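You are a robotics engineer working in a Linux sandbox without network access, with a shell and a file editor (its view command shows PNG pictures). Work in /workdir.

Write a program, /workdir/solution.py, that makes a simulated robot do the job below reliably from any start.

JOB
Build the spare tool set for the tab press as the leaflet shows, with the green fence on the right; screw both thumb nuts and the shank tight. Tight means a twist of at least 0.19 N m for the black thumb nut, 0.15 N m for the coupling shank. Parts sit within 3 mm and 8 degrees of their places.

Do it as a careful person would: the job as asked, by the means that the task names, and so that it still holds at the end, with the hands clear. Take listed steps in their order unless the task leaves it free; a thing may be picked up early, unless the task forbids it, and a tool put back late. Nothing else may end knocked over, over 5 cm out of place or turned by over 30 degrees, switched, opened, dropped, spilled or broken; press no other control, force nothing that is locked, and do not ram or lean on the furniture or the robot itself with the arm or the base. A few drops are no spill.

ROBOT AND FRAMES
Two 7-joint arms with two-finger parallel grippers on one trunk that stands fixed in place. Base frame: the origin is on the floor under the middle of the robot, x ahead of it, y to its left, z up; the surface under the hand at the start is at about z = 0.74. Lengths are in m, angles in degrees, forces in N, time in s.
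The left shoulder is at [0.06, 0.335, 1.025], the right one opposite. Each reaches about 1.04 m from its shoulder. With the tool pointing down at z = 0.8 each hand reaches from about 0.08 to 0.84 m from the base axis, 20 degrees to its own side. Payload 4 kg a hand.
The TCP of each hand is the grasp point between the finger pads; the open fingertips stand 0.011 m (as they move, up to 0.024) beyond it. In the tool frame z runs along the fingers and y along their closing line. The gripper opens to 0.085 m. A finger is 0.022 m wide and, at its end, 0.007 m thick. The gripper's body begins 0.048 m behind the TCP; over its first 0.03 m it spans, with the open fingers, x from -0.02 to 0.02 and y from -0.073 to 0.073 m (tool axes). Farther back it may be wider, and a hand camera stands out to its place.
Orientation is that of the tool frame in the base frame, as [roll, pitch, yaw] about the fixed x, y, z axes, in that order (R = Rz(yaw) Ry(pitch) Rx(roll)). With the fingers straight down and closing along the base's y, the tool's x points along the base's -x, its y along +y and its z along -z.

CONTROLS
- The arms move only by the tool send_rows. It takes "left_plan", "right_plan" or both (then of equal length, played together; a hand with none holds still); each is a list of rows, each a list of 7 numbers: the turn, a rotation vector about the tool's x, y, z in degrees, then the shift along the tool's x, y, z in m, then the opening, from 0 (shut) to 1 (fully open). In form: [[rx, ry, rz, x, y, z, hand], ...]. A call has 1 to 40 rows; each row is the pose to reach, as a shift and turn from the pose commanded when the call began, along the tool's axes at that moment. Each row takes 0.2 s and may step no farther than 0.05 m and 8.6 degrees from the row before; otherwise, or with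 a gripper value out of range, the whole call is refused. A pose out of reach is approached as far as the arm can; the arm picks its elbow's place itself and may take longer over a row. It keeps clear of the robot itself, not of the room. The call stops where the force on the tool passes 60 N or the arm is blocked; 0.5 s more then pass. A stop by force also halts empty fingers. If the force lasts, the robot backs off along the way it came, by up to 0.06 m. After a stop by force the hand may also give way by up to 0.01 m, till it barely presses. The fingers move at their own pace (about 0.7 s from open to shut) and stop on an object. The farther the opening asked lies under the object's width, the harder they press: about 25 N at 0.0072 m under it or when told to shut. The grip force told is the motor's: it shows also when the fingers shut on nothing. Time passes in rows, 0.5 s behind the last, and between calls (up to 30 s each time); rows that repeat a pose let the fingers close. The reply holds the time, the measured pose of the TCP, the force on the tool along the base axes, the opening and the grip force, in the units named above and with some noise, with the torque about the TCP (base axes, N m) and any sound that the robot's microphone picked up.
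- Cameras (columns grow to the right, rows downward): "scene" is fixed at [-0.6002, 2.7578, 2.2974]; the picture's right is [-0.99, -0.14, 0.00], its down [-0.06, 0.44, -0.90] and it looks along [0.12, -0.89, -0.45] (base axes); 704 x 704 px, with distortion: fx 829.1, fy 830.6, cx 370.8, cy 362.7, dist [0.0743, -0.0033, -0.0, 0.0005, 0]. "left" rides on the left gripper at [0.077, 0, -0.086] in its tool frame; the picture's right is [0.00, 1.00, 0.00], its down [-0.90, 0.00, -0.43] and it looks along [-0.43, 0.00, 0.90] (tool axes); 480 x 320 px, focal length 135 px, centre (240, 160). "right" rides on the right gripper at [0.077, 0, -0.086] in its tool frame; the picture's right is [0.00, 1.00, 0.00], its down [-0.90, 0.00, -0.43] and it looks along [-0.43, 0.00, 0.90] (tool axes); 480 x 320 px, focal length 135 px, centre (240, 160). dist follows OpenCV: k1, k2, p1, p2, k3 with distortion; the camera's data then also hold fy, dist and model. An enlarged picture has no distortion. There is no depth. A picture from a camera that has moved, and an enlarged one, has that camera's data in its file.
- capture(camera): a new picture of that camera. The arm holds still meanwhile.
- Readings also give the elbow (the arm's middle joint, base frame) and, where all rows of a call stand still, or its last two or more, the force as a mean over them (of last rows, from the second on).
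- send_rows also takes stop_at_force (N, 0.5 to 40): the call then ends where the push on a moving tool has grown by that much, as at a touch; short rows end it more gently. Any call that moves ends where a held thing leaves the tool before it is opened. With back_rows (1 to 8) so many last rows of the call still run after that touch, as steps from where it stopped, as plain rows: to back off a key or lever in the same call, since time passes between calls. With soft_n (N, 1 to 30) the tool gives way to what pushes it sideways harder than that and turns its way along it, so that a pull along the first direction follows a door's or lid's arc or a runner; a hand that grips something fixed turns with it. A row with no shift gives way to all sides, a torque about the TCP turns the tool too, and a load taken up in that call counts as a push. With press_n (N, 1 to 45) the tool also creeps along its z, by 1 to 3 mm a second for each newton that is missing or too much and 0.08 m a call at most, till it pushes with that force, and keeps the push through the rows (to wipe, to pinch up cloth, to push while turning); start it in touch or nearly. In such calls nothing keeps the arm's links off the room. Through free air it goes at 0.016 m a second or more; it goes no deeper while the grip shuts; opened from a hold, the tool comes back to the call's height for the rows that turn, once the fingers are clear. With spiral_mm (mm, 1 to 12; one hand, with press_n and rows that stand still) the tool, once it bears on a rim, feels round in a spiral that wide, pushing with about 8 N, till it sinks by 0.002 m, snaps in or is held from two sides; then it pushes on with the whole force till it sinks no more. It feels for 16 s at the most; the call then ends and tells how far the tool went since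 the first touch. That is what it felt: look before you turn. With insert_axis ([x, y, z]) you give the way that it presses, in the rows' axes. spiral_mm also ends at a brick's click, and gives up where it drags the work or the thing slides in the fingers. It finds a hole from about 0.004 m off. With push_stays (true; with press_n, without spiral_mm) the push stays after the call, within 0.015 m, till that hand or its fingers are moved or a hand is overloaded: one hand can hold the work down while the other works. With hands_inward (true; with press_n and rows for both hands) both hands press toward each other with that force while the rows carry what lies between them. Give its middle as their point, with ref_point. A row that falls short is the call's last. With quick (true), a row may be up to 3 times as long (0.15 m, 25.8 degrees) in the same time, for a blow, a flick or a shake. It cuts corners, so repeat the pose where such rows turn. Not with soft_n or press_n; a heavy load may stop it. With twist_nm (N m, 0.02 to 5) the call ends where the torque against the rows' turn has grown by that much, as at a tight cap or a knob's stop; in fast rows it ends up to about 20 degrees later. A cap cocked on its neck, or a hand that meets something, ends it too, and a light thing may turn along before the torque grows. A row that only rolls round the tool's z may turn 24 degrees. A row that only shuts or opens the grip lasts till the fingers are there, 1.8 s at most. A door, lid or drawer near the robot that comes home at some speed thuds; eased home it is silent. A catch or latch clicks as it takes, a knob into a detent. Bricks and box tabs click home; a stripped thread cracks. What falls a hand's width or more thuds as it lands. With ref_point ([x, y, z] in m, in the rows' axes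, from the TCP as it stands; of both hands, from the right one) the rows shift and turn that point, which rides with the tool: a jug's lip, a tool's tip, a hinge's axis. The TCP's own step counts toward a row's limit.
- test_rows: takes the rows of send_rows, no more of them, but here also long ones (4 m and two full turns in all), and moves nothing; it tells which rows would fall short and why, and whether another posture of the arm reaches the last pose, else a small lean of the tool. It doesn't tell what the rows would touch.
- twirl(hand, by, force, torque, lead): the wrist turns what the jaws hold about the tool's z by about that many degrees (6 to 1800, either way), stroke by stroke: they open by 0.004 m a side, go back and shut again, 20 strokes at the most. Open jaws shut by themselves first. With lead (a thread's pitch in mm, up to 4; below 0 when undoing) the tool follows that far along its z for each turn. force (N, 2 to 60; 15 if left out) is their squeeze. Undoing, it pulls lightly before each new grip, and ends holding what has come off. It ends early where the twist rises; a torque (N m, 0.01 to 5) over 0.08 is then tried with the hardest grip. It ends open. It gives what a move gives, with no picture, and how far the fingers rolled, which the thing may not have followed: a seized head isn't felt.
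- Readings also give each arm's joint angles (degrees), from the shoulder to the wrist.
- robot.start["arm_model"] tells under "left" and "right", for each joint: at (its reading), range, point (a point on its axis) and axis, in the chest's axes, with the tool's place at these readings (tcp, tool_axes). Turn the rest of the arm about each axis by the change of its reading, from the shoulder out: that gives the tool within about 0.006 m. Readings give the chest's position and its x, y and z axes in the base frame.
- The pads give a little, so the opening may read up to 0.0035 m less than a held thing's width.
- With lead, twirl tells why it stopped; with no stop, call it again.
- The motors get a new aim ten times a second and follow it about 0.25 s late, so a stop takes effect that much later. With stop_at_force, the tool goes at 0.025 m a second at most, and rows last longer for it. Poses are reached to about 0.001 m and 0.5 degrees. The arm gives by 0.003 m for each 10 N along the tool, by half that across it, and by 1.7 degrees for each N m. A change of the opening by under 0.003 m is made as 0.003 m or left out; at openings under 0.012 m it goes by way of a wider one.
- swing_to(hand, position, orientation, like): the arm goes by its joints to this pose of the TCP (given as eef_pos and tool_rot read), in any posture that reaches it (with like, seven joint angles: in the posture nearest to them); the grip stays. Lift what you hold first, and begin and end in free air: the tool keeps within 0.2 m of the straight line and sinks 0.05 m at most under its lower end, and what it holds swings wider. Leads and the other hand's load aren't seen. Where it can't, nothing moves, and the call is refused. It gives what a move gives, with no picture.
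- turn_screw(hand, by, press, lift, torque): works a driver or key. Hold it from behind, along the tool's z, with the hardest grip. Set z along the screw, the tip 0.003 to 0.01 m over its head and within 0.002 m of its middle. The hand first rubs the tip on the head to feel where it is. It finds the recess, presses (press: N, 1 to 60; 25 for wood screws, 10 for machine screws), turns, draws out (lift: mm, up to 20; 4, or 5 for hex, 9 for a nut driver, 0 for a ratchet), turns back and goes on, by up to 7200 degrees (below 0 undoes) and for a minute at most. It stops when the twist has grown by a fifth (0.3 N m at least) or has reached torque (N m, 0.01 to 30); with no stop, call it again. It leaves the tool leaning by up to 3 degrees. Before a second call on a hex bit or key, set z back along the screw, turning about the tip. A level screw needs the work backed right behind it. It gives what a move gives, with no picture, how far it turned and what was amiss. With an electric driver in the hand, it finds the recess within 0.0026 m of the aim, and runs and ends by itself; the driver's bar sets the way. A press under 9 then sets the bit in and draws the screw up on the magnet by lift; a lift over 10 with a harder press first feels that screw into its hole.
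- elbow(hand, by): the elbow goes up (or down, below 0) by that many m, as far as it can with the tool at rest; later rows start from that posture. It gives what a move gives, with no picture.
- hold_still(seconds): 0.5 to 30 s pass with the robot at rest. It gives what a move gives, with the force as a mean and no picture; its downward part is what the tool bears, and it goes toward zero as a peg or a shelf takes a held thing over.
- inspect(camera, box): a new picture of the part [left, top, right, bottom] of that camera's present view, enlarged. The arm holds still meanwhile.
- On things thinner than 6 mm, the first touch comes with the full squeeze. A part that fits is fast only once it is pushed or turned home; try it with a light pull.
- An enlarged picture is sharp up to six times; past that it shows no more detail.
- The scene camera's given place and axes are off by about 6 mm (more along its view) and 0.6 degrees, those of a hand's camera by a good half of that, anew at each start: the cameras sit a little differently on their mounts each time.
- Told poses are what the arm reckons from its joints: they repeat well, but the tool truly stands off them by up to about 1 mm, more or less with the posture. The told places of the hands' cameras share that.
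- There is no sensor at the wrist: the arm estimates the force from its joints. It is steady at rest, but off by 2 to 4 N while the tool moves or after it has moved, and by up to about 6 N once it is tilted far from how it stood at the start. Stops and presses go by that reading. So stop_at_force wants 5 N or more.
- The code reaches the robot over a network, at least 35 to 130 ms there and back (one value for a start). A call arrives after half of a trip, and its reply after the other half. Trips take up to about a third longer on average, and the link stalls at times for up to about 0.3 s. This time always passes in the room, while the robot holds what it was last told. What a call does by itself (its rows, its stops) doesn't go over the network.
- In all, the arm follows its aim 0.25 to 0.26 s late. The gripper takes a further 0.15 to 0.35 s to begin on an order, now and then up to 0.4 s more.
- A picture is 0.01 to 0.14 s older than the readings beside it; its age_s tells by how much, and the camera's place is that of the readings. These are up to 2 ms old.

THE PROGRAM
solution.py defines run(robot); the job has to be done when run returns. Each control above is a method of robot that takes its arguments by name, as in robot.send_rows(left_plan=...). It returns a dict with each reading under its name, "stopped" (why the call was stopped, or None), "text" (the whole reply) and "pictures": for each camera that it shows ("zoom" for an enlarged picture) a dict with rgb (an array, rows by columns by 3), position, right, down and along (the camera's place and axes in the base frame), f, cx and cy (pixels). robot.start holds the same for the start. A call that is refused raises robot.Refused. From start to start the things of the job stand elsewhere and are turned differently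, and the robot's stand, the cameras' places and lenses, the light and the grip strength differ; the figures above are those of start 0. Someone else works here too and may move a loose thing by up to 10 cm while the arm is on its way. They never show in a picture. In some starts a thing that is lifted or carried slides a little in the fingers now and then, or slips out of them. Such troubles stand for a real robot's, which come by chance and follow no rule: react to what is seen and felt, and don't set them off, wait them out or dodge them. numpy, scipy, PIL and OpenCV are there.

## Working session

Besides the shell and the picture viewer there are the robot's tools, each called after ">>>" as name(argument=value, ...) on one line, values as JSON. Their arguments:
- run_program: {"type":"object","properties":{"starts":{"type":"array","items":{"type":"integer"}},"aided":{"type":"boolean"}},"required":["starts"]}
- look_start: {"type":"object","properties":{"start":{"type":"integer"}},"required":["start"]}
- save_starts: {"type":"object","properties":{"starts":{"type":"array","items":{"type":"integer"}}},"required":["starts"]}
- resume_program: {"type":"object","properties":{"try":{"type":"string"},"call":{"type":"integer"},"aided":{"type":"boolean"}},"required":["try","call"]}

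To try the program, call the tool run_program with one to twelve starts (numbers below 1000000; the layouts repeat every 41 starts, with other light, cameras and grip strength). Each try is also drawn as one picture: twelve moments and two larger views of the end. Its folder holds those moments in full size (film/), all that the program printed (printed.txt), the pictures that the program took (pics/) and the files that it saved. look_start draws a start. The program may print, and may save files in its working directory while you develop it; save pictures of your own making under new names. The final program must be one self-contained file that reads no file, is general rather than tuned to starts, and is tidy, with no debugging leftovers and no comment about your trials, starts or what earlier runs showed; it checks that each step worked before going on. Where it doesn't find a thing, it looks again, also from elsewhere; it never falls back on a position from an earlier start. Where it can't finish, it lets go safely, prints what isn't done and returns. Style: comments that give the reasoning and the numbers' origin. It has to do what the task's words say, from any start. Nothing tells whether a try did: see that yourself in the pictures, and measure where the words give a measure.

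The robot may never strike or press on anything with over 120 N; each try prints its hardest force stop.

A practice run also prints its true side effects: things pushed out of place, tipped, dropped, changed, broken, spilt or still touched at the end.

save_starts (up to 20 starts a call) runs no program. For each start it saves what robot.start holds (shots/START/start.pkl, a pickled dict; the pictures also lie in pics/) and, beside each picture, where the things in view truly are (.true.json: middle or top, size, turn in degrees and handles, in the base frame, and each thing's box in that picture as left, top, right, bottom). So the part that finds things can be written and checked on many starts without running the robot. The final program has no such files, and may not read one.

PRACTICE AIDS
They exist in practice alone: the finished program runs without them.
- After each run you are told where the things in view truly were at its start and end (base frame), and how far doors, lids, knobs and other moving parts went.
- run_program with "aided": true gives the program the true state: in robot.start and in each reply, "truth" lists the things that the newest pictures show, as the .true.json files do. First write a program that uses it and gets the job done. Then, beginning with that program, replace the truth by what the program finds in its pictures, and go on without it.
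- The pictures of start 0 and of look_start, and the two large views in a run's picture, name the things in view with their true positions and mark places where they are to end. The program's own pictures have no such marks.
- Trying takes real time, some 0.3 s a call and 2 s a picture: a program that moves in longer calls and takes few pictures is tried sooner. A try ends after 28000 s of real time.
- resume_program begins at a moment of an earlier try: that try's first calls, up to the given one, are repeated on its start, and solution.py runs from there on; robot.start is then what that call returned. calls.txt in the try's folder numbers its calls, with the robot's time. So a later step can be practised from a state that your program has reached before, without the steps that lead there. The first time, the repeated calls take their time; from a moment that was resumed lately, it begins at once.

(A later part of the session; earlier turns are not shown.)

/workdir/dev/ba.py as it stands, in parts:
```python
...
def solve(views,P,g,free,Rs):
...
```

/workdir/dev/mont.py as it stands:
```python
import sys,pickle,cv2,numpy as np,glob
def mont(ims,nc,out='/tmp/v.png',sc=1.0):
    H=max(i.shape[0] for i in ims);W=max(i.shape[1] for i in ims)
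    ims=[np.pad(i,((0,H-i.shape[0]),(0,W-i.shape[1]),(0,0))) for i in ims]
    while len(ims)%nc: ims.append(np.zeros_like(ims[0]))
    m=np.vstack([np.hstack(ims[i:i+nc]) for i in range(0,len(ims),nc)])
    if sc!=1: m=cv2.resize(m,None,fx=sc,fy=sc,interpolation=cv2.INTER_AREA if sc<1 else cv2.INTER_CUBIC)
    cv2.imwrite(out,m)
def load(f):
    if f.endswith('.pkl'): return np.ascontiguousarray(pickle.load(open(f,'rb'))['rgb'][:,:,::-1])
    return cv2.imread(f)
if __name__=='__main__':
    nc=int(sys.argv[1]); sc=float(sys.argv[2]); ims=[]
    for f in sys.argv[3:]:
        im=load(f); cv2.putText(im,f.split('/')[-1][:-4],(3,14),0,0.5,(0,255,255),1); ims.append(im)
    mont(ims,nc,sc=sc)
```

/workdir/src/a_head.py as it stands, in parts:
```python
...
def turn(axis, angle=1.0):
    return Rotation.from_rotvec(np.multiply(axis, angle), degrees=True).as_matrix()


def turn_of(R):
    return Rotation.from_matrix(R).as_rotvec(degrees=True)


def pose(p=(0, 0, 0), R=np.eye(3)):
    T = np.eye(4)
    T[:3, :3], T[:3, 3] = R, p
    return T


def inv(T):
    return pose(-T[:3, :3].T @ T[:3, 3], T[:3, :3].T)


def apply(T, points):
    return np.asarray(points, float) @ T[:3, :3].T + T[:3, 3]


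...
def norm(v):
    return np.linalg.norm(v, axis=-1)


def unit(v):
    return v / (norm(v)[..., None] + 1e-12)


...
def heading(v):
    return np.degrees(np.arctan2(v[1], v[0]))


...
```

>>> run_program(starts=[0,3,5,7,9,12,14,15], aided=true)

```text
start 0: the program ran to its end; ended at 81 s after 52 calls; force stops 0; side effects: none; picture: runs/010_start0/film.png
truly, at the start (base frame, m): tool base middle [0.566, 0.064, 0.782], turned -100.0 degrees; anvil insulator middle [0.528, -0.203, 0.75], turned -164.0 degrees; bakelite bed middle [0.398, -0.024, 0.745], turned -81.0 degrees; steel anvil middle [0.646, -0.169, 0.748], turned 113.0 degrees; riser bar middle [0.43, 0.116, 0.745], turned 31.0 degrees; end stop middle [0.4, 0.207, 0.744], turned -99.0 degrees; slotted clamp middle [0.382, 0.113, 0.743], turned 0.0 degrees; setting sleeve middle [0.559, -0.09, 0.762], turned -134.0 degrees; steel anvil middle [0.481, -0.116, 0.748], turned -92.0 degrees; riser bar middle [0.657, 0.255, 0.745], turned 81.0 degrees; side fence middle [0.546, 0.261, 0.744], turned -150.0 degrees; slotted clamp middle [0.457, 0.297, 0.743], turned -109.0 degrees; setting sleeve middle [0.424, -0.148, 0.762], turned -57.0 degrees; ram plate middle [0.709, 0.088, 0.758], turned -67.0 degrees; smoked guard middle [0.749, 0.26, 0.769], turned -75.0 degrees; black thumb nut middle [0.696, -0.209, 0.747], turned 86.0 degrees
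truly, at the end (base frame, m): tool base middle [0.566, 0.064, 0.782], turned -100.0 degrees; anvil insulator middle [0.528, -0.203, 0.75], turned -164.0 degrees; bakelite bed middle [0.398, -0.024, 0.745], turned -81.0 degrees; steel anvil middle [0.646, -0.169, 0.748], turned 113.0 degrees; riser bar middle [0.43, 0.116, 0.745], turned 31.0 degrees; end stop middle [0.4, 0.207, 0.744], turned -99.0 degrees; slotted clamp middle [0.382, 0.113, 0.743], turned 0.0 degrees; setting sleeve middle [0.559, -0.09, 0.762], turned -134.0 degrees; steel anvil middle [0.481, -0.116, 0.748], turned -92.0 degrees; riser bar middle [0.657, 0.255, 0.745], turned 81.0 degrees; side fence middle [0.546, 0.261, 0.744], turned -150.0 degrees; slotted clamp middle [0.457, 0.297, 0.743], turned -109.0 degrees; setting sleeve middle [0.424, -0.148, 0.762], turned -57.0 degrees; ram plate middle [0.709, 0.088, 0.758], turned -67.0 degrees; smoked guard middle [0.749, 0.26, 0.769], turned -75.0 degrees; black thumb nut middle [0.696, -0.209, 0.747], turned 86.0 degrees

start 3: the program ran to its end; ended at 80 s after 52 calls; force stops 0; side effects: none; picture: runs/010_start3/film.png
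truly, at the start (base frame, m): tool base middle [0.525, 0.122, 0.782], turned -96.0 degrees; anvil insulator middle [0.356, 0.117, 0.75], turned 122.0 degrees; bakelite bed middle [0.662, 0.128, 0.745], turned -78.0 degrees; steel anvil middle [0.638, -0.146, 0.748], turned 53.0 degrees; riser bar middle [0.441, 0.245, 0.745], turned 90.0 degrees; end stop middle [0.639, 0.308, 0.744], turned -34.0 degrees; slotted clamp middle [0.693, -0.01, 0.744], turned 116.0 degrees; setting sleeve middle [0.416, 0.102, 0.762], turned -108.0 degrees; steel anvil middle [0.688, -0.195, 0.748], turned 79.0 degrees; riser bar middle [0.551, 0.272, 0.745], turned -130.0 degrees; side fence middle [0.491, 0.36, 0.744], turned -80.0 degrees; slotted clamp middle [0.767, 0.237, 0.743], turned -172.0 degrees; setting sleeve middle [0.631, -0.064, 0.762], turned 57.0 degrees; ram plate middle [0.686, -0.031, 0.764], turned 92.0 degrees; smoked guard middle [0.713, 0.279, 0.769], turned -95.0 degrees; black thumb nut middle [0.502, -0.071, 0.747], turned 137.0 degrees
truly, at the end (base frame, m): tool base middle [0.525, 0.122, 0.782], turned -96.0 degrees; anvil insulator middle [0.356, 0.117, 0.75], turned 122.0 degrees; bakelite bed middle [0.662, 0.128, 0.745], turned -78.0 degrees; steel anvil middle [0.638, -0.146, 0.748], turned 53.0 degrees; riser bar middle [0.441, 0.245, 0.745], turned 90.0 degrees; end stop middle [0.639, 0.308, 0.744], turned -34.0 degrees; slotted clamp middle [0.693, -0.01, 0.744], turned 116.0 degrees; setting sleeve middle [0.416, 0.102, 0.762], turned -108.0 degrees; steel anvil middle [0.688, -0.195, 0.748], turned 79.0 degrees; riser bar middle [0.551, 0.272, 0.745], turned -130.0 degrees; side fence middle [0.491, 0.36, 0.744], turned -80.0 degrees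; slotted clamp middle [0.767, 0.237, 0.743], turned -172.0 degrees; setting sleeve middle [0.631, -0.064, 0.762], turned 57.0 degrees; ram plate middle [0.686, -0.031, 0.764], turned 92.0 degrees; smoked guard middle [0.713, 0.279, 0.769], turned -95.0 degrees; black thumb nut middle [0.502, -0.071, 0.747], turned 137.0 degrees

start 5: the program ran to its end; ended at 78 s after 52 calls; force stops 0; side effects: none; picture: runs/010_start5/film.png
truly, at the start (base frame, m): tool base middle [0.535, -0.045, 0.782], turned -90.0 degrees; anvil insulator middle [0.542, -0.262, 0.75], turned 3.0 degrees; bakelite bed middle [0.652, -0.087, 0.745], turned -95.0 degrees; steel anvil middle [0.547, -0.175, 0.748], turned 27.0 degrees; riser bar middle [0.444, 0.177, 0.745], turned -49.0 degrees; end stop middle [0.409, -0.038, 0.744], turned -135.0 degrees; slotted clamp middle [0.342, 0.152, 0.743], turned -42.0 degrees; setting sleeve middle [0.654, -0.236, 0.762], turned -33.0 degrees; steel anvil middle [0.482, -0.193, 0.748], turned 5.0 degrees; riser bar middle [0.57, 0.088, 0.745], turned -14.0 degrees; side fence middle [0.335, 0.008, 0.744], turned -8.0 degrees; slotted clamp middle [0.574, 0.186, 0.743], turned 94.0 degrees; setting sleeve middle [0.418, -0.135, 0.762], turned 107.0 degrees; ram plate middle [0.713, 0.015, 0.759], turned 49.0 degrees; smoked guard middle [0.742, 0.179, 0.769], turned -88.0 degrees; black thumb nut middle [0.304, -0.209, 0.747], turned -160.0 degrees
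truly, at the end (base frame, m): tool base middle [0.535, -0.045, 0.782], turned -90.0 degrees; anvil insulator middle [0.542, -0.262, 0.75], turned 3.0 degrees; bakelite bed middle [0.652, -0.087, 0.745], turned -95.0 degrees; steel anvil middle [0.547, -0.175, 0.748], turned 27.0 degrees; riser bar middle [0.444, 0.177, 0.745], turned -49.0 degrees; end stop middle [0.409, -0.038, 0.744], turned -135.0 degrees; slotted clamp middle [0.342, 0.152, 0.743], turned -42.0 degrees; setting sleeve middle [0.654, -0.236, 0.762], turned -33.0 degrees; steel anvil middle [0.482, -0.193, 0.748], turned 5.0 degrees; riser bar middle [0.57, 0.088, 0.745], turned -14.0 degrees; side fence middle [0.335, 0.008, 0.744], turned -8.0 degrees; slotted clamp middle [0.574, 0.186, 0.743], turned 94.0 degrees; setting sleeve middle [0.418, -0.135, 0.762], turned 107.0 degrees; ram plate middle [0.713, 0.015, 0.759], turned 49.0 degrees; smoked guard middle [0.742, 0.179, 0.769], turned -88.0 degrees; black thumb nut middle [0.304, -0.209, 0.747], turned -160.0 degrees

start 7: the program ran to its end; ended at 80 s after 52 calls; force stops 0; side effects: none; picture: runs/010_start7/film.png
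truly, at the start (base frame, m): tool base middle [0.497, 0.113, 0.782], turned 33.0 degrees; anvil insulator middle [0.659, -0.073, 0.75], turned -146.0 degrees; bakelite bed middle [0.684, 0.092, 0.745], turned -113.0 degrees; steel anvil middle [0.453, -0.115, 0.748], turned -42.0 degrees; riser bar middle [0.616, 0.389, 0.745], turned 85.0 degrees; end stop middle [0.541, 0.271, 0.744], turned 37.0 degrees; slotted clamp middle [0.736, 0.24, 0.743], turned -84.0 degrees; setting sleeve middle [0.637, -0.189, 0.762], turned 21.0 degrees; steel anvil middle [0.543, -0.036, 0.748], turned 165.0 degrees; riser bar middle [0.403, 0.355, 0.745], turned 75.0 degrees; side fence middle [0.65, 0.295, 0.744], turned 73.0 degrees; slotted clamp middle [0.423, 0.268, 0.743], turned 15.0 degrees; setting sleeve middle [0.398, -0.021, 0.762], turned 20.0 degrees; ram plate middle [0.797, 0.121, 0.765], turned -88.0 degrees; smoked guard middle [0.725, 0.343, 0.769], turned -83.0 degrees; black thumb nut middle [0.8, 0.24, 0.747], turned -26.0 degrees
truly, at the end (base frame, m): tool base middle [0.497, 0.113, 0.782], turned 33.0 degrees; anvil insulator middle [0.659, -0.073, 0.75], turned -146.0 degrees; bakelite bed middle [0.684, 0.092, 0.745], turned -113.0 degrees; steel anvil middle [0.453, -0.115, 0.748], turned -42.0 degrees; riser bar middle [0.616, 0.389, 0.745], turned 85.0 degrees; end stop middle [0.541, 0.271, 0.744], turned 37.0 degrees; slotted clamp middle [0.736, 0.24, 0.743], turned -84.0 degrees; setting sleeve middle [0.637, -0.189, 0.762], turned 21.0 degrees; steel anvil middle [0.543, -0.036, 0.748], turned 165.0 degrees; riser bar middle [0.403, 0.355, 0.745], turned 75.0 degrees; side fence middle [0.65, 0.295, 0.744], turned 73.0 degrees; slotted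 clamp middle [0.423, 0.268, 0.743], turned 15.0 degrees; setting sleeve middle [0.398, -0.021, 0.762], turned 20.0 degrees; ram plate middle [0.797, 0.121, 0.765], turned -88.0 degrees; smoked guard middle [0.725, 0.343, 0.769], turned -83.0 degrees; black thumb nut middle [0.8, 0.24, 0.747], turned -26.0 degrees

start 9: the program ran to its end; ended at 80 s after 52 calls; force stops 0; side effects: none; picture: runs/010_start9/film.png
truly, at the start (base frame, m): tool base middle [0.547, 0.053, 0.782], turned -87.0 degrees; anvil insulator middle [0.471, -0.188, 0.75], turned -31.0 degrees; bakelite bed middle [0.677, 0.073, 0.745], turned 82.0 degrees; steel anvil middle [0.434, 0.007, 0.748], turned 62.0 degrees; riser bar middle [0.467, 0.18, 0.745], turned 112.0 degrees; end stop middle [0.625, 0.327, 0.744], turned 91.0 degrees; slotted clamp middle [0.645, 0.196, 0.743], turned -38.0 degrees; setting sleeve middle [0.455, -0.248, 0.762], turned 156.0 degrees; steel anvil middle [0.473, -0.073, 0.748], turned 175.0 degrees; riser bar middle [0.549, 0.22, 0.745], turned 82.0 degrees; side fence middle [0.328, 0.125, 0.744], turned 89.0 degrees; slotted clamp middle [0.462, 0.301, 0.743], turned 52.0 degrees; setting sleeve middle [0.647, -0.056, 0.762], turned -69.0 degrees; ram plate middle [0.719, 0.02, 0.756], turned -93.0 degrees; smoked guard middle [0.745, 0.244, 0.769], turned -77.0 degrees; black thumb nut middle [0.574, -0.076, 0.747], turned -63.0 degrees
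truly, at the end (base frame, m): tool base middle [0.547, 0.053, 0.782], turned -87.0 degrees; anvil insulator middle [0.471, -0.188, 0.75], turned -31.0 degrees; bakelite bed middle [0.677, 0.073, 0.745], turned 82.0 degrees; steel anvil middle [0.434, 0.007, 0.748], turned 62.0 degrees; riser bar middle [0.467, 0.18, 0.745], turned 112.0 degrees; end stop middle [0.625, 0.327, 0.744], turned 91.0 degrees; slotted clamp middle [0.645, 0.196, 0.743], turned -38.0 degrees; setting sleeve middle [0.455, -0.248, 0.762], turned 156.0 degrees; steel anvil middle [0.473, -0.073, 0.748], turned 175.0 degrees; riser bar middle [0.549, 0.22, 0.745], turned 82.0 degrees; side fence middle [0.328, 0.125, 0.744], turned 89.0 degrees; slotted clamp middle [0.462, 0.301, 0.743], turned 52.0 degrees; setting sleeve middle [0.647, -0.056, 0.762], turned -69.0 degrees; ram plate middle [0.719, 0.02, 0.756], turned -93.0 degrees; smoked guard middle [0.745, 0.244, 0.769], turned -77.0 degrees; black thumb nut middle [0.574, -0.076, 0.747], turned -63.0 degrees

start 12: the program ran to its end; ended at 79 s after 52 calls; force stops 0; side effects: none; picture: runs/010_start12/film.png
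truly, at the start (base frame, m): tool base middle [0.535, -0.045, 0.782], turned -90.0 degrees; anvil insulator middle [0.552, -0.208, 0.75], turned -96.0 degrees; bakelite bed middle [0.663, -0.062, 0.745], turned 84.0 degrees; steel anvil middle [0.326, 0.044, 0.748], turned -22.0 degrees; riser bar middle [0.722, 0.222, 0.745], turned 11.0 degrees; end stop middle [0.569, 0.099, 0.744], turned 59.0 degrees; slotted clamp middle [0.53, 0.182, 0.743], turned -17.0 degrees; setting sleeve middle [0.353, -0.083, 0.762], turned 151.0 degrees; steel anvil middle [0.683, -0.262, 0.748], turned 54.0 degrees; riser bar middle [0.406, 0.096, 0.745], turned 37.0 degrees; side fence middle [0.473, 0.106, 0.744], turned -38.0 degrees; slotted clamp middle [0.402, 0.004, 0.743], turned 63.0 degrees; setting sleeve middle [0.76, -0.234, 0.762], turned -20.0 degrees; ram plate middle [0.589, -0.331, 0.758], turned 9.0 degrees; smoked guard middle [0.708, 0.104, 0.769], turned -68.0 degrees; black thumb nut middle [0.734, -0.178, 0.747], turned -82.0 degrees
truly, at the end (base frame, m): tool base middle [0.535, -0.045, 0.782], turned -90.0 degrees; anvil insulator middle [0.552, -0.208, 0.75], turned -96.0 degrees; bakelite bed middle [0.663, -0.062, 0.745], turned 84.0 degrees; steel anvil middle [0.326, 0.044, 0.748], turned -22.0 degrees; riser bar middle [0.722, 0.222, 0.745], turned 11.0 degrees; end stop middle [0.569, 0.099, 0.744], turned 59.0 degrees; slotted clamp middle [0.53, 0.182, 0.743], turned -17.0 degrees; setting sleeve middle [0.353, -0.083, 0.762], turned 151.0 degrees; steel anvil middle [0.683, -0.262, 0.748], turned 54.0 degrees; riser bar middle [0.406, 0.096, 0.745], turned 37.0 degrees; side fence middle [0.473, 0.106, 0.744], turned -38.0 degrees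; slotted clamp middle [0.402, 0.004, 0.743], turned 63.0 degrees; ram plate middle [0.589, -0.331, 0.758], turned 9.0 degrees; smoked guard middle [0.708, 0.104, 0.769], turned -68.0 degrees; black thumb nut middle [0.462, -0.23, 0.747], turned 83.0 degrees; coupling shank middle [0.405, -0.095, 0.752], turned -147.0 degrees

start 14: the program ran to its end; ended at 84 s after 52 calls; force stops 0; side effects: none; picture: runs/010_start14/film.png
truly, at the start (base frame, m): tool base middle [0.546, 0.113, 0.782], turned 169.0 degrees; anvil insulator middle [0.631, -0.034, 0.75], turned 63.0 degrees; bakelite bed middle [0.71, 0.105, 0.745], turned -90.0 degrees; steel anvil middle [0.479, -0.156, 0.748], turned 128.0 degrees; riser bar middle [0.439, 0.356, 0.745], turned -155.0 degrees; end stop middle [0.698, 0.253, 0.744], turned 156.0 degrees; slotted clamp middle [0.409, 0.213, 0.743], turned 101.0 degrees; setting sleeve middle [0.804, -0.078, 0.762], turned -48.0 degrees; steel anvil middle [0.71, -0.116, 0.748], turned 91.0 degrees; riser bar middle [0.633, 0.237, 0.745], turned 4.0 degrees; side fence middle [0.54, 0.257, 0.744], turned -19.0 degrees; slotted clamp middle [0.683, 0.361, 0.743], turned -74.0 degrees; setting sleeve middle [0.482, 0.008, 0.762], turned -18.0 degrees; ram plate middle [0.774, 0.086, 0.761], turned -92.0 degrees; smoked guard middle [0.792, 0.301, 0.769], turned -68.0 degrees; black thumb nut middle [0.717, -0.027, 0.747], turned 15.0 degrees
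truly, at the end (base frame, m): tool base middle [0.546, 0.113, 0.782], turned 169.0 degrees; anvil insulator middle [0.631, -0.034, 0.75], turned 63.0 degrees; bakelite bed middle [0.71, 0.105, 0.745], turned -90.0 degrees; steel anvil middle [0.479, -0.156, 0.748], turned 128.0 degrees; riser bar middle [0.439, 0.356, 0.745], turned -155.0 degrees; end stop middle [0.698, 0.253, 0.744], turned 156.0 degrees; slotted clamp middle [0.409, 0.213, 0.743], turned 101.0 degrees; setting sleeve middle [0.804, -0.078, 0.762], turned -48.0 degrees; steel anvil middle [0.71, -0.116, 0.748], turned 91.0 degrees; riser bar middle [0.633, 0.237, 0.745], turned 4.0 degrees; side fence middle [0.54, 0.257, 0.744], turned -19.0 degrees; slotted clamp middle [0.683, 0.361, 0.743], turned -74.0 degrees; setting sleeve middle [0.482, 0.008, 0.762], turned -18.0 degrees; ram plate middle [0.774, 0.086, 0.761], turned -92.0 degrees; smoked guard middle [0.792, 0.301, 0.769], turned -68.0 degrees; black thumb nut middle [0.717, -0.027, 0.747], turned 15.0 degrees

start 15: the program ran to its end; ended at 79 s after 52 calls; force stops 0; side effects: none; picture: runs/010_start15/film.png
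truly, at the start (base frame, m): tool base middle [0.419, 0.096, 0.782], turned 144.0 degrees; anvil insulator middle [0.451, -0.104, 0.75], turned 98.0 degrees; bakelite bed middle [0.669, 0.029, 0.745], turned -104.0 degrees; steel anvil middle [0.351, -0.118, 0.748], turned 41.0 degrees; riser bar middle [0.529, -0.103, 0.745], turned -95.0 degrees; end stop middle [0.401, 0.302, 0.744], turned 14.0 degrees; slotted clamp middle [0.73, 0.163, 0.743], turned -89.0 degrees; setting sleeve middle [0.728, -0.118, 0.762], turned -54.0 degrees; steel anvil middle [0.582, 0.165, 0.748], turned -175.0 degrees; riser bar middle [0.614, 0.235, 0.745], turned -75.0 degrees; side fence middle [0.566, 0.319, 0.744], turned 53.0 degrees; slotted clamp middle [0.695, 0.337, 0.743], turned -89.0 degrees; setting sleeve middle [0.587, 0.108, 0.762], turned 17.0 degrees; ram plate middle [0.752, 0.055, 0.765], turned -90.0 degrees; smoked guard middle [0.704, 0.243, 0.769], turned -76.0 degrees; black thumb nut middle [0.752, -0.169, 0.747], turned 15.0 degrees
truly, at the end (base frame, m): tool base middle [0.419, 0.096, 0.782], turned 144.0 degrees; anvil insulator middle [0.451, -0.104, 0.75], turned 98.0 degrees; bakelite bed middle [0.669, 0.029, 0.745], turned -104.0 degrees; steel anvil middle [0.351, -0.118, 0.748], turned 41.0 degrees; riser bar middle [0.529, -0.103, 0.745], turned -95.0 degrees; end stop middle [0.401, 0.302, 0.744], turned 14.0 degrees; slotted clamp middle [0.73, 0.163, 0.743], turned -89.0 degrees; setting sleeve middle [0.728, -0.118, 0.762], turned -54.0 degrees; steel anvil middle [0.582, 0.165, 0.748], turned -175.0 degrees; riser bar middle [0.614, 0.235, 0.745], turned -75.0 degrees; side fence middle [0.566, 0.319, 0.744], turned 53.0 degrees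; slotted clamp middle [0.695, 0.337, 0.743], turned -89.0 degrees; setting sleeve middle [0.587, 0.108, 0.762], turned 17.0 degrees; ram plate middle [0.752, 0.055, 0.765], turned -90.0 degrees; smoked guard middle [0.704, 0.243, 0.769], turned -76.0 degrees; black thumb nut middle [0.752, -0.169, 0.747], turned 15.0 degrees
```

```bash
cd /workdir; ls -l --time-style=full-iso runs/010*/data.pkl | cut -c25-; cat runs/010_start7/log.txt
```

```text
 11127563 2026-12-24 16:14:21.146082681 +0000 runs/010_start0/data.pkl
 11127563 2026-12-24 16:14:53.214083853 +0000 runs/010_start12/data.pkl
 11127563 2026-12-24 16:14:26.538082878 +0000 runs/010_start14/data.pkl
 11127563 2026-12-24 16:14:53.822083876 +0000 runs/010_start15/data.pkl
 11127563 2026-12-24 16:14:27.402082910 +0000 runs/010_start3/data.pkl
 11127563 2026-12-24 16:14:52.538083829 +0000 runs/010_start5/data.pkl
 11127563 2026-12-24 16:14:56.082083958 +0000 runs/010_start7/data.pkl
 11127563 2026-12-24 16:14:19.734082630 +0000 runs/010_start9/data.pkl
[-19.2, 7.7, 1.6, 107.1, 0.0, 65.3, 20.6] None
[-19.4, 7.6, 1.4, 107.3, 0.0, 65.0, 21.0] None
left [-0.2 -0.7 -0.3] [-5.1, 9.8, -6.0, 113.1, 1.5, 57.4, -1.7] None
left [ 0.1 -0.3 -0.5] [-2.2, 44.8, -5.3, 55.4, 3.9, 80.2, -2.3] None
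left [-0.8 -0.4  0.3] [18.3, 55.4, -4.2, 33.6, 3.4, 91.1, -20.6] None
left [-0.2  0.1  0.4] [21.8, 31.6, -5.6, 79.7, 3.1, 68.7, -27.8] None
left [-0.8  0.8 -0.4] [30.2, 12.8, -9.0, 109.3, 2.3, 58.0, -40.3] None
left [ 0.2  0.2 -0.4] [18.3, 23.9, -11.0, 99.6, 5.3, 57.2, -4.3] None
left [ 0.1  0.1 -0.2] [9.4, 40.7, -28.8, 85.0, 21.2, 59.7, 63.7] None
left [-0.1 -0.5  0.1] [2.1, 30.2, -39.9, 110.2, 40.8, 33.6, 94.8] None
left [-0.  -0.5 -0.1] [-7.0, 40.4, -26.5, 86.7, -3.1, 60.5, 44.0] None
left [-0.5 -0.1 -0.1] [59.2, 38.3, 24.7, 88.6, 5.3, 60.2, -54.7] None
left [ 0.5  0.6 -0.1] [48.5, 36.9, 35.7, 93.4, -24.5, 57.7, -98.3] None
left [-0.6  0.2  0.4] [37.6, 29.1, 17.5, 87.0, -9.2, 65.2, -31.4] None
left [-0.5  0.8  0.4] [2.5, 7.6, 26.8, 108.0, -3.9, 65.2, 25.7] None
right [-0.4  0.4  0.2] [-5.4, 9.6, -6.2, 113.2, 1.5, 57.3, -1.3] None
right [ 0.1 -0.2  0.1] [-0.6, 44.4, -1.2, 55.8, 1.0, 79.8, -0.2] None
right [-0.6  0.5 -0.2] [19.3, 55.3, -0.5, 33.7, 0.5, 90.9, -19.5] None
right [-0.4  0.1  0. ] [24.3, 31.5, -1.7, 79.9, 1.1, 68.6, -26.1] None
right [-0.2  0.2 -0.1] [33.6, 12.7, -5.0, 109.2, 1.4, 58.1, -39.2] None
right [0.1 0.3 0. ] [37.0, 37.2, -14.5, 77.0, 9.4, 66.9, -6.6] None
right [-0.2 -0.2  0. ] [47.6, 51.1, 5.7, 57.3, -4.9, 71.8, -76.5] None
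right [ 0.1 -0.5  0.1] [52.6, 36.1, 17.3, 90.3, -19.2, 38.1, -116.0] None
right [-0.9  0.5  0.3] [61.8, 50.0, 4.0, 61.3, 17.2, 74.2, -48.9] None
right [ 0.4 -0.4  0.4] [16.9, 54.4, -32.9, 59.9, 6.5, 73.3, 45.8] None
right [-0.2  0.1  0.4] [27.1, 53.4, -41.6, 65.1, 34.0, 72.9, 99.5] None
right [0.  1.  0.2] [34.8, 46.1, -24.5, 58.3, 17.8, 78.9, 29.8] None
right [-0.7 -0.6  0.7] [-19.5, 7.6, 1.9, 107.2, -0.6, 65.2, 21.5] None
```

```bash
cd /workdir
cat > src/b_shapes.py <<'E'

# ---------------------------------------------------------------------------------------------
# Shapes: unions of convex solids that know their edges
# ---------------------------------------------------------------------------------------------

class Shape:
    """A rigid thing in its own frame.

    Its edges are kept as samples about `gap` mm apart. Each is a row: point, tangent and the
    normals of the two faces that meet there. An edge can show if either face looks at the camera.
    """

    def __init__(self, gap=1.5):
        self.gap = gap
        self.samples = np.zeros((0, 12))
        self.solids = []       # each a set of planes (normal, offset) with the solid behind them
        self.corners = []      # each solid's corner points
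        self.rounds = []       # cylinders, whose outlines depend on where they are seen from
        self.holes = []

    def steps(self, length, least=1):
        n = max(least, round(length / self.gap))
        return (np.arange(n) + 0.5) / n

    def line(self, a, b, n1, n2):
        a, b = np.array(a, float), np.array(b, float)
        t = self.steps(norm(b - a))
        rest = np.tile(np.r_[unit(b - a), n1, n2], (len(t), 1))
        self.samples = np.vstack([self.samples, np.hstack([a + np.outer(t, b - a), rest])])

    def rim(self, x, y, r, z, up, outer, arc=(0, 360)):
        span = np.radians(arc[1] - arc[0])
        a = np.radians(arc[0]) + span * self.steps(span * r, round(span * 3))
        c, s, o = np.cos(a), np.sin(a), 0 * a
        face = np.c_[o, o, o + up]
        rows = np.c_[x + r * c, y + r * s, z + o, -s, c, o, face, np.c_[c, s, o] if outer else face]
        self.samples = np.vstack([self.samples, rows])
        return self

    def solid(self, outline, z0, z1):
        """Adds an upright prism's body, without edges. Returns its sides' normals."""
        side = np.roll(outline, -1, 0) - outline
        normals = unit(np.c_[side[:, 1], -side[:, 0], 0 * side[:, 0]])
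        planes = np.c_[normals, (normals[:, :2] * outline).sum(1)]
        self.solids.append(np.vstack([planes, [0, 0, 1, z1], [0, 0, -1, -z0]]))
        self.corners.append(np.array([[*p, z] for z in (z0, z1) for p in outline]))
        return normals

    def prism(self, outline, z0, z1):
        normals = self.solid(np.array(outline, float), z0, z1)
        for i, a in enumerate(outline):
            b = outline[(i + 1) % len(outline)]
            self.line([*a, z1], [*b, z1], normals[i], Z)
            self.line([*a, z0], [*b, z0], normals[i], -Z)
            self.line([*a, z0], [*a, z1], normals[i], normals[i - 1])
        return self

    def box(self, xs, ys, zs):
        (x0, x1), (y0, y1) = sorted(xs), sorted(ys)
        return self.prism([(x0, y0), (x1, y0), (x1, y1), (x0, y1)], *zs)

    def cylinder(self, x, y, r, z0, z1, rims=(-1, 1)):
        for up in rims:
            self.rim(x, y, r, z1 if up > 0 else z0, up, outer=True)
        self.rounds.append((x, y, r, z0, z1))
        self.solid(polygon(12, r) + (x, y), z0, z1)
        return self

    def hole(self, x, y, r, z0, z1, half_length=0):
        """A through hole, or a slot along x."""
        for z, up in ((z0, -1), (z1, 1)):
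            self.rim(x + half_length, y, r, z, up, False, (-90, 90))
            self.rim(x - half_length, y, r, z, up, False, (90, 270))
            for side in (y - r, y + r) if half_length else ():
                self.line([x - half_length, side, z], [x + half_length, side, z], up * Z, up * Z)
        self.holes.append((x, y, r, half_length))
        return self

    def points(self):
        return np.vstack(self.corners)

    def hides(self, points, eye, grow=-0.15):
        """Which points the shape, grown by that much, hides from the eye (all in its frame)."""
        hidden = np.zeros(len(points), bool)
        for planes in self.solids:
            height = points @ planes[:, :3].T - planes[:, 3] - grow
            rate = (eye - points) @ planes[:, :3].T + 1e-9
            t = -height / rate
            hidden |= np.where(rate < 0, t, 0).max(1) < np.where(rate > 0, t, 1).min(1).clip(max=1)
        return hidden

    def edges(self, eye):
        """The edge samples that show from the eye: points and tangents."""
        rows = [self.samples]
        for x, y, r, z0, z1 in self.rounds:
            towards = eye * (1, 1, 0) - (x, y, 0)
            z = z0 + (z1 - z0) * self.steps(z1 - z0, 2)
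            for side in (1, -1) if norm(towards) > r else ():
                out = turn(Z, side * np.degrees(np.arccos(r / norm(towards)))) @ unit(towards)
                rest = np.tile(np.r_[Z, unit(eye - (x, y, z0)), Z], (len(z), 1))
                rows.append(np.hstack([out * r + (x, y, 0) + np.outer(z, Z), rest]))
        rows = np.vstack(rows)
        sight = unit(eye - rows[:, :3])
        rows = rows[np.maximum((sight * rows[:, 6:9]).sum(1), (sight * rows[:, 9:]).sum(1)) > 0.05]
        rows = rows[~self.hides(rows[:, :3], eye)]
        return rows[:, :3], rows[:, 3:6]


def polygon(corners, radius):
    a = np.arange(corners) * 2 * np.pi / corners
    return radius * np.c_[np.cos(a), np.sin(a)]


def block(length, width, height, holes=(), radius=3.8, slot=0):
    """A box about its middle, long along x, with through holes at the given (x, y)."""
    shape = Shape(1.5 if length < 100 else 2.5)
    shape.box((-length / 2, length / 2), (-width / 2, width / 2), (-height / 2, height / 2))
    for x, y in holes:
        shape.hole(x, y, radius, -height / 2, height / 2, slot)
    return shape


def tube(radius, bore, height):
    return Shape().cylinder(0, 0, radius, -height / 2, height / 2).hole(0, 0, bore, -height / 2, height / 2)


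def base_shape():
    """Origin on the mat under its middle; x to the right, y towards the posts (the leaflet's back)."""
    shape = Shape(2.5).box((-85, 85), (-60, 60), (0, 16))
    for side in (1, -1):
        for x, y, r, top in ((64, 36, 5, 84), (58, 2, 3, 50), (58, -30, 3, 60)):   # post, dowel, stud
            shape.cylinder(side * x, y, r, 16, top - 1.5, rims=(-1,))
            shape.rim(side * x, y, r - 1, top, 1, outer=False)                     # the tip's chamfer
        shape.box((side * 38.8, side * 42.7), (20, 52), (16, 27))                  # the pocket's walls
        shape.box((-38.8, 38.8), (36 + side * 12.2, 36 + side * 16), (16, 27))
    return shape

E
cat > src/c_vision.py <<'E'

# ---------------------------------------------------------------------------------------------
# Vision: shapes are fitted to the edges in enlarged pictures of the hand cameras
# ---------------------------------------------------------------------------------------------

# A hand camera in its tool's frame, as the robot tells it; the axes are right, down and along.
MOUNT = pose((76.8, 0, -86.7), turn(Y, -25.47) @ turn(Z, 90))
FOCAL, CENTRE, SIZE = 134.9, np.array([240.0, 160.0]), np.array([480, 320])


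def tip_depth(width):
    """How far the fingertips stand beyond the TCP. They swing on 57 mm links, 11 mm out when open."""
    return 11 + np.sqrt(57.15 ** 2 - (width / 2 - 5.3) ** 2) - 43.4


def finger_shape(width):
    """What the hand hides from its own camera, in the tool's frame."""
    shape, tip = Shape(), tip_depth(width)
    for side in (1, -1):
        for x, thick, z in ((11, 7.5, (tip - 20, tip)), (11, 13, (tip - 40, tip - 8)), (19, 34, (-70, tip - 38))):
            ys = sorted((side * width / 2, side * (width / 2 + thick)))
            shape.solid(np.array([(-x, ys[0]), (x, ys[0]), (x, ys[1]), (-x, ys[1])]), *z)
    shape.solid(np.array([(-21, -75), (21, -75), (21, 75), (-21, 75)]), -90, -36)
    return shape


class View:
    """One picture, with the pose of the tool whose camera took it."""

    def __init__(self, picture, tcp, width, mount):
        axes = np.array([picture["right"], picture["down"], picture["along"]]).T
        self.tool = pose(tcp, Rotation.from_matrix(axes).as_matrix() @ MOUNT[:3, :3].T)
        self.mount = mount               # shared with the arm, so calibration corrects older views too
        self.fingers = finger_shape(width)
        self.f = picture["f"]
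        self.centre = np.array([picture["cx"], picture["cy"]]) - 0.5     # pixel middles are whole numbers
        self.image = cv2.GaussianBlur(picture["rgb"].astype(np.float32), (0, 0), 0.8)

    @property
    def camera(self):
        return self.tool @ self.mount

    def project(self, points):
        q = apply(inv(self.camera), points)
        return self.f * q[..., :2] / np.maximum(q[..., 2:], 1) + self.centre

    def scale(self, point):
        """Pixels per mm at that point."""
        return self.f / max(apply(inv(self.camera), point)[2], 1)

    def shows(self, points, others=()):
        """Which points lie in the picture, hidden neither by the hand nor by the other (shape, pose)s."""
        uv = self.project(points)
        seen = ((uv > 2) & (uv < SIZE - 3)).all(1)
        for shape, T, grow in [(self.fingers, self.tool, 1.0)] + [(*other, -0.1) for other in others]:
            back = inv(T)
            seen[seen] = ~shape.hides(apply(back, points[seen]), apply(back, self.camera[:3, 3]), grow)
        return seen

    def outline(self, shape, T, others=()):
        """The shape's edge samples that show here: points, their pixels and the edges' normals there."""
        points, tangents = shape.edges(apply(inv(T), self.camera[:3, 3]))
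        points, tangents = apply(T, points), tangents @ T[:3, :3].T
        seen = self.shows(points, others)
        points, tangents = points[seen], tangents[seen]
        uv = self.project(points)
        along = unit(self.project(points + 0.1 * tangents) - uv)
        return points, uv, along[:, ::-1] * (1, -1)

    def edges_near(self, uv, normals, reach):
        """Looks across each expected edge, `reach` pixels either way. Gives the offset of the most
        likely edge and its contrast as a share of the brightness there."""
        t = np.arange(-np.ceil(reach) - 1, np.ceil(reach) + 1.1, 0.5)
        line = uv[:, None] + normals[:, None] * t[:, None]
        along = (normals[:, ::-1] * (1, -1))[:, None]
        profile = sum(sample(self.image, line + k * along) for k in (-1.5, 0, 1.5)) / 3
        slope = contrast(profile[:, 2:] - profile[:, :-2])
        before, here, after = slope[:, :-2], slope[:, 1:-1], slope[:, 2:]
        t, strength = t[2:-2], here / (profile[:, 2:-2].mean(2) + 25)
        merit = np.where((here >= before) & (here > after), np.sqrt(strength) * np.exp(-(t / reach) ** 2), 0)
        best = np.arange(len(uv)), merit.argmax(1)
        curve = np.minimum(before[best] - 2 * here[best] + after[best], -1e-6)
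        between = np.clip(0.25 * (before[best] - after[best]) / curve, -0.25, 0.25)
        return t[best[1]] + between, strength[best] * (merit[best] > 0)

    def equations(self, shape, T, reach_mm, others=()):
        """For each edge sample: its point, how its pixel moves across the edge as the point moves,
        how far off the picture's edge is, and a weight that fades for weak or distant edges."""
        points, uv, normals = self.outline(shape, T, others)
        if not len(points):
            return points, points, np.zeros(0), np.zeros(0)
        reach = max(2.0, reach_mm * self.scale(T[:3, 3]))
        offset, strength = self.edges_near(uv, normals, reach)
        weight = np.clip(strength / 0.12, 0, 1) * np.clip(1 - (offset / reach) ** 2, 0, 1) ** 2
        slopes = np.stack([((self.project(points + 0.01 * e) - uv) * normals).sum(1) / 0.01 for e in (X, Y, Z)], 1)
        return points, slopes, offset, weight


def sample(image, uv):
    uv = uv.astype(np.float32)
    return cv2.remap(image, uv[..., 0], uv[..., 1], cv2.INTER_LINEAR, borderMode=cv2.BORDER_REPLICATE)


def contrast(change):
    """The size of a change of colour. Hue counts more than brightness, which shadows change too."""
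    grey = change.mean(-1, keepdims=True)
    return norm(1.5 * (change - grey) + grey)


def motion_slopes(points, slopes, frame):
    """Turns slopes by a point's motion into slopes by the shift and turn of a frame, in its axes."""
    R = frame[:3, :3]
    return np.hstack([slopes @ R, np.radians(np.cross(points - frame[:3, 3], slopes)) @ R])


def nudged(T, step, frame):
    """T after the shift and turn `step` of a frame that it is fixed to."""
    return frame @ pose(step[:3], turn(step[3:])) @ inv(frame) @ T


# Errors of neighbouring edge samples aren't independent, so each counts as if it were 1.5 px off.
EDGE_NOISE = 1.5
FLAT = (20, 20, 0.01, 0.01, 0.01, 20)        # how unsure a pose is: along x, y, z and about them
LEVEL = (20, 20, 3, 0.01, 0.01, 20)
FREE = (20, 20, 20, 30, 30, 30)


def fit(shape, T, views, spread, reaches=(4, 3, 2, 1.5, 1, 0.7, 0.5, 0.5), others=(), axes=np.eye(3)):
    """Refines pose T so that the shape's edges fall on those in the views.

    `spread` tells how far T may be off along and about `axes`; `reaches` are the search ranges
    of the rounds in mm. Returns the pose and the share of the edges that were found in place.
    """
    prior, total = np.diag(1 / np.square(spread, dtype=float)), np.zeros(6)
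    for reach in reaches:
        frame = pose(T[:3, 3], axes)
        H, b = prior.copy(), -prior @ total
        for view in views:
            points, slopes, offset, weight = view.equations(shape, T, reach, others)
            J = motion_slopes(points, slopes, frame)
            H += J.T @ (J * weight[:, None]) / EDGE_NOISE ** 2
            b += J.T @ (weight * offset) / EDGE_NOISE ** 2
        step = np.linalg.solve(H, b)
        total += step
        T = nudged(T, step, frame)
    return T, agreement(shape, T, views, others)


def agreement(shape, T, views, others=()):
    """The share of the shape's visible edges that have an edge of the picture right on them."""
    found = [np.zeros(10)]                   # a few misses, so that a glimpse can't score well
    for view in views:
        _, uv, normals = view.outline(shape, T, others)
        if len(uv):
            offset, strength = view.edges_near(uv, normals, 3)
            slack = max(1.0, 0.35 * view.scale(T[:3, 3]))
            found.append(np.clip(strength / 0.06, 0, 1) * np.exp(-0.5 * (offset / slack) ** 2))
    return float(np.concatenate(found).mean())


def calibrate(shape, T, views):
    """Finds the true mount of the one camera that took the views, and the pose of the shape, which
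    lies level. The views have to differ in place, turn and lean. Returns that pose and the agreement."""
    mount = views[0].mount
    # The task gives about 3 mm and 0.35 degrees for the mounts.
    prior = np.diag(1 / np.square([20, 20, 2, 0.01, 0.01, 20] + [3] * 3 + [0.5] * 3))
    total = np.zeros(12)
    for reach in (8, 6, 5, 4, 3, 2, 1.5, 1, 1, 0.7, 0.7):
        frame = pose(T[:3, 3])
        H, b = prior.copy(), -prior @ total
        for view in views:
            points, slopes, offset, weight = view.equations(shape, T, reach)
            J = np.hstack([motion_slopes(points, slopes, frame), -motion_slopes(points, slopes, view.camera)])
            H += J.T @ (J * weight[:, None]) / EDGE_NOISE ** 2
            b += J.T @ (weight * offset) / EDGE_NOISE ** 2
        step = np.linalg.solve(H, b)
        total += step
        T = nudged(T, step[:6], frame)
        mount[:] = mount @ pose(step[6:9], turn(step[9:]))
    return T, agreement(shape, T, views)

E
cat > dev/off.py <<'E'
# offline helpers: execs the src files into this namespace
import glob,pickle,sys,time
for f in sorted(glob.glob('/workdir/src/*.py')): exec(compile(open(f).read(),f,'exec'))
sys.path.insert(0,'/workdir/dev')
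from mont import mont
np.set_printoptions(suppress=True,linewidth=180,precision=2)
def load_data(s,run='010'):
    d=pickle.load(open(f'/workdir/runs/{run}_start{s}/data.pkl','rb')); M={h:MOUNT.copy() for h in('left','right')}; V=[]
    for z in d['views']:
        v=View(z,np.array(z['tcp'])*1000,z['w']*1000,M[z['hand']]); v.tag=z['tag']; v.hand=z['hand']; v.rgb=z['rgb']; V.append(v)
    truth={(t['name'],tuple(t['centre'])):t for t in d['truth']+sum([z.get('truth') or [] for z in d['views']],[])}
    return V,list(truth.values()),M
def draw(v,items,sc=1,others=()):
    im=cv2.resize(np.ascontiguousarray(v.rgb[:,:,::-1]),None,fx=sc,fy=sc,interpolation=cv2.INTER_CUBIC)
    for shape,T in items:
        _,uv,n=v.outline(shape,T,others)
        if not len(uv): continue
        o,st=v.edges_near(uv,n,3)
        for u,oo,s in zip(uv,o,st): cv2.circle(im,tuple(((u+0.5)*sc*16-8).astype(int)),10,(0,255,0) if abs(oo)<1.2 and s>0.04 else (0,0,255),-1,cv2.LINE_AA,4)
    return im
def calibrated(s):
    V,truth,M=load_data(s); t=[t for t in truth if t['name']=='tool base'][0]; B0=pose([t['centre'][0]*1000,t['centre'][1]*1000,740],turn(Z,t['yaw'])); out={}
    for h in M: out[h]=calibrate(base_shape(),B0,[v for v in V if v.hand==h and v.tag=='calib'])
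    return V,truth,M,B0,out
E
cat > dev/t1.py <<'E'
from off import *
ims=[]
for s in (0,3,5,7,9,12,14,15):
    V,truth,M,B0,out=calibrated(s)
    for h in M:
        B,a=out[h]; D=inv(MOUNT)@M[h]
        per=np.array([fit(base_shape(),B,[v],LEVEL,(1,0.7,0.5))[0][:3,3]-B[:3,3] for v in V if v.hand==h and v.tag=='calib'])
        print(s,h,'dB',B[:3,3]-B0[:3,3],round(heading(B[:3,0])-heading(B0[:3,0]),2),'agree %.2f'%a,'mount',M[h][:3,3]-MOUNT[:3,3],turn_of(D[:3,:3]),'per-view sd',per.std(0))
    v=[v for v in V if v.hand=='left' and v.tag=='calib'][1]; ims.append(draw(v,[(base_shape(),out['left'][0])]))
mont(ims[:6],3)
E
cd dev; time python3 t1.py
```

```text
0 left dB [-0.26 -0.13 -0.65] 0.57 agree 0.78 mount [-0.47  0.87 -5.05] [-0.11  0.19 -0.28] per-view sd [0.06 0.22 0.23]
0 right dB [ 0.16 -0.68 -1.03] 0.17 agree 0.81 mount [1.15 1.17 1.74] [ 0.09 -0.16  0.08] per-view sd [0.05 0.09 0.16]
3 left dB [ 0.5  -0.3   0.02] -0.08 agree 0.77 mount [ 1.75  1.29 -1.01] [ 0.08 -0.07  0.18] per-view sd [0.08 0.11 0.21]
3 right dB [ 0.36 -0.31 -0.74] -0.25 agree 0.80 mount [ 2.01  1.82 -2.34] [ 0.17 -0.21 -0.09] per-view sd [0.12 0.16 0.17]
5 left dB [-0.91 -0.23 -0.74] -0.26 agree 0.77 mount [-1.9   0.71  7.81] [-0.24  0.06  0.01] per-view sd [0.13 0.18 0.1 ]
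5 right dB [-0.06 -0.31 -0.5 ] 0.02 agree 0.79 mount [ 3.8  -0.23 -1.87] [-0.09 -0.03 -0.11] per-view sd [0.19 0.09 0.14]
7 left dB [ 0.49 -0.28 -0.32] -0.19 agree 0.78 mount [-1.47 -2.99 -4.64] [0.13 0.02 0.35] per-view sd [0.11 0.15 0.12]
7 right dB [ 0.69 -0.04  0.01] -0.22 agree 0.75 mount [-2.13 -0.18 -0.7 ] [-0.27  0.04  0.09] per-view sd [0.2  0.22 0.19]
9 left dB [ 0.59  0.2  -0.42] 0.43 agree 0.76 mount [1.24 2.75 2.7 ] [ 0.07  0.36 -0.05] per-view sd [0.16 0.14 0.15]
9 right dB [-0.93  1.39 -0.18] 0.59 agree 0.81 mount [ 2.28  1.41 -3.93] [ 0.    0.14 -0.09] per-view sd [0.1  0.15 0.21]
12 left dB [ 0.76  1.45 -0.03] 0.18 agree 0.79 mount [-3.55  1.04  1.36] [-0.37  0.05  0.58] per-view sd [0.09 0.06 0.09]
12 right dB [-0.94  0.27 -0.37] 0.03 agree 0.80 mount [-3.86  1.76  4.62] [ 0.18 -0.36  0.51] per-view sd [0.08 0.09 0.13]
14 left dB [ 0.41 -0.64 -0.94] -0.46 agree 0.77 mount [-0.38  1.04 -5.12] [ 0.16 -0.62  0.04] per-view sd [0.16 0.16 0.18]
14 right dB [ 1.02 -0.01 -0.61] -0.54 agree 0.80 mount [-3.06  1.41  0.07] [-0.35 -0.05  0.05] per-view sd [0.08 0.1  0.1 ]
15 left dB [ 0.06 -0.5  -0.76] 0.21 agree 0.72 mount [-1.53  2.1   0.47] [ 0.2  -0.1   0.24] per-view sd [0.2  0.11 0.1 ]
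15 right dB [-0.44 -0.29 -0.51] 0.35 agree 0.79 mount [ 0.62 -0.15  8.18] [-0.01 -0.14  0.03] per-view sd [0.12 0.07 0.26]
real	0m11.679s
user	0m11.473s
sys	0m0.230s
```

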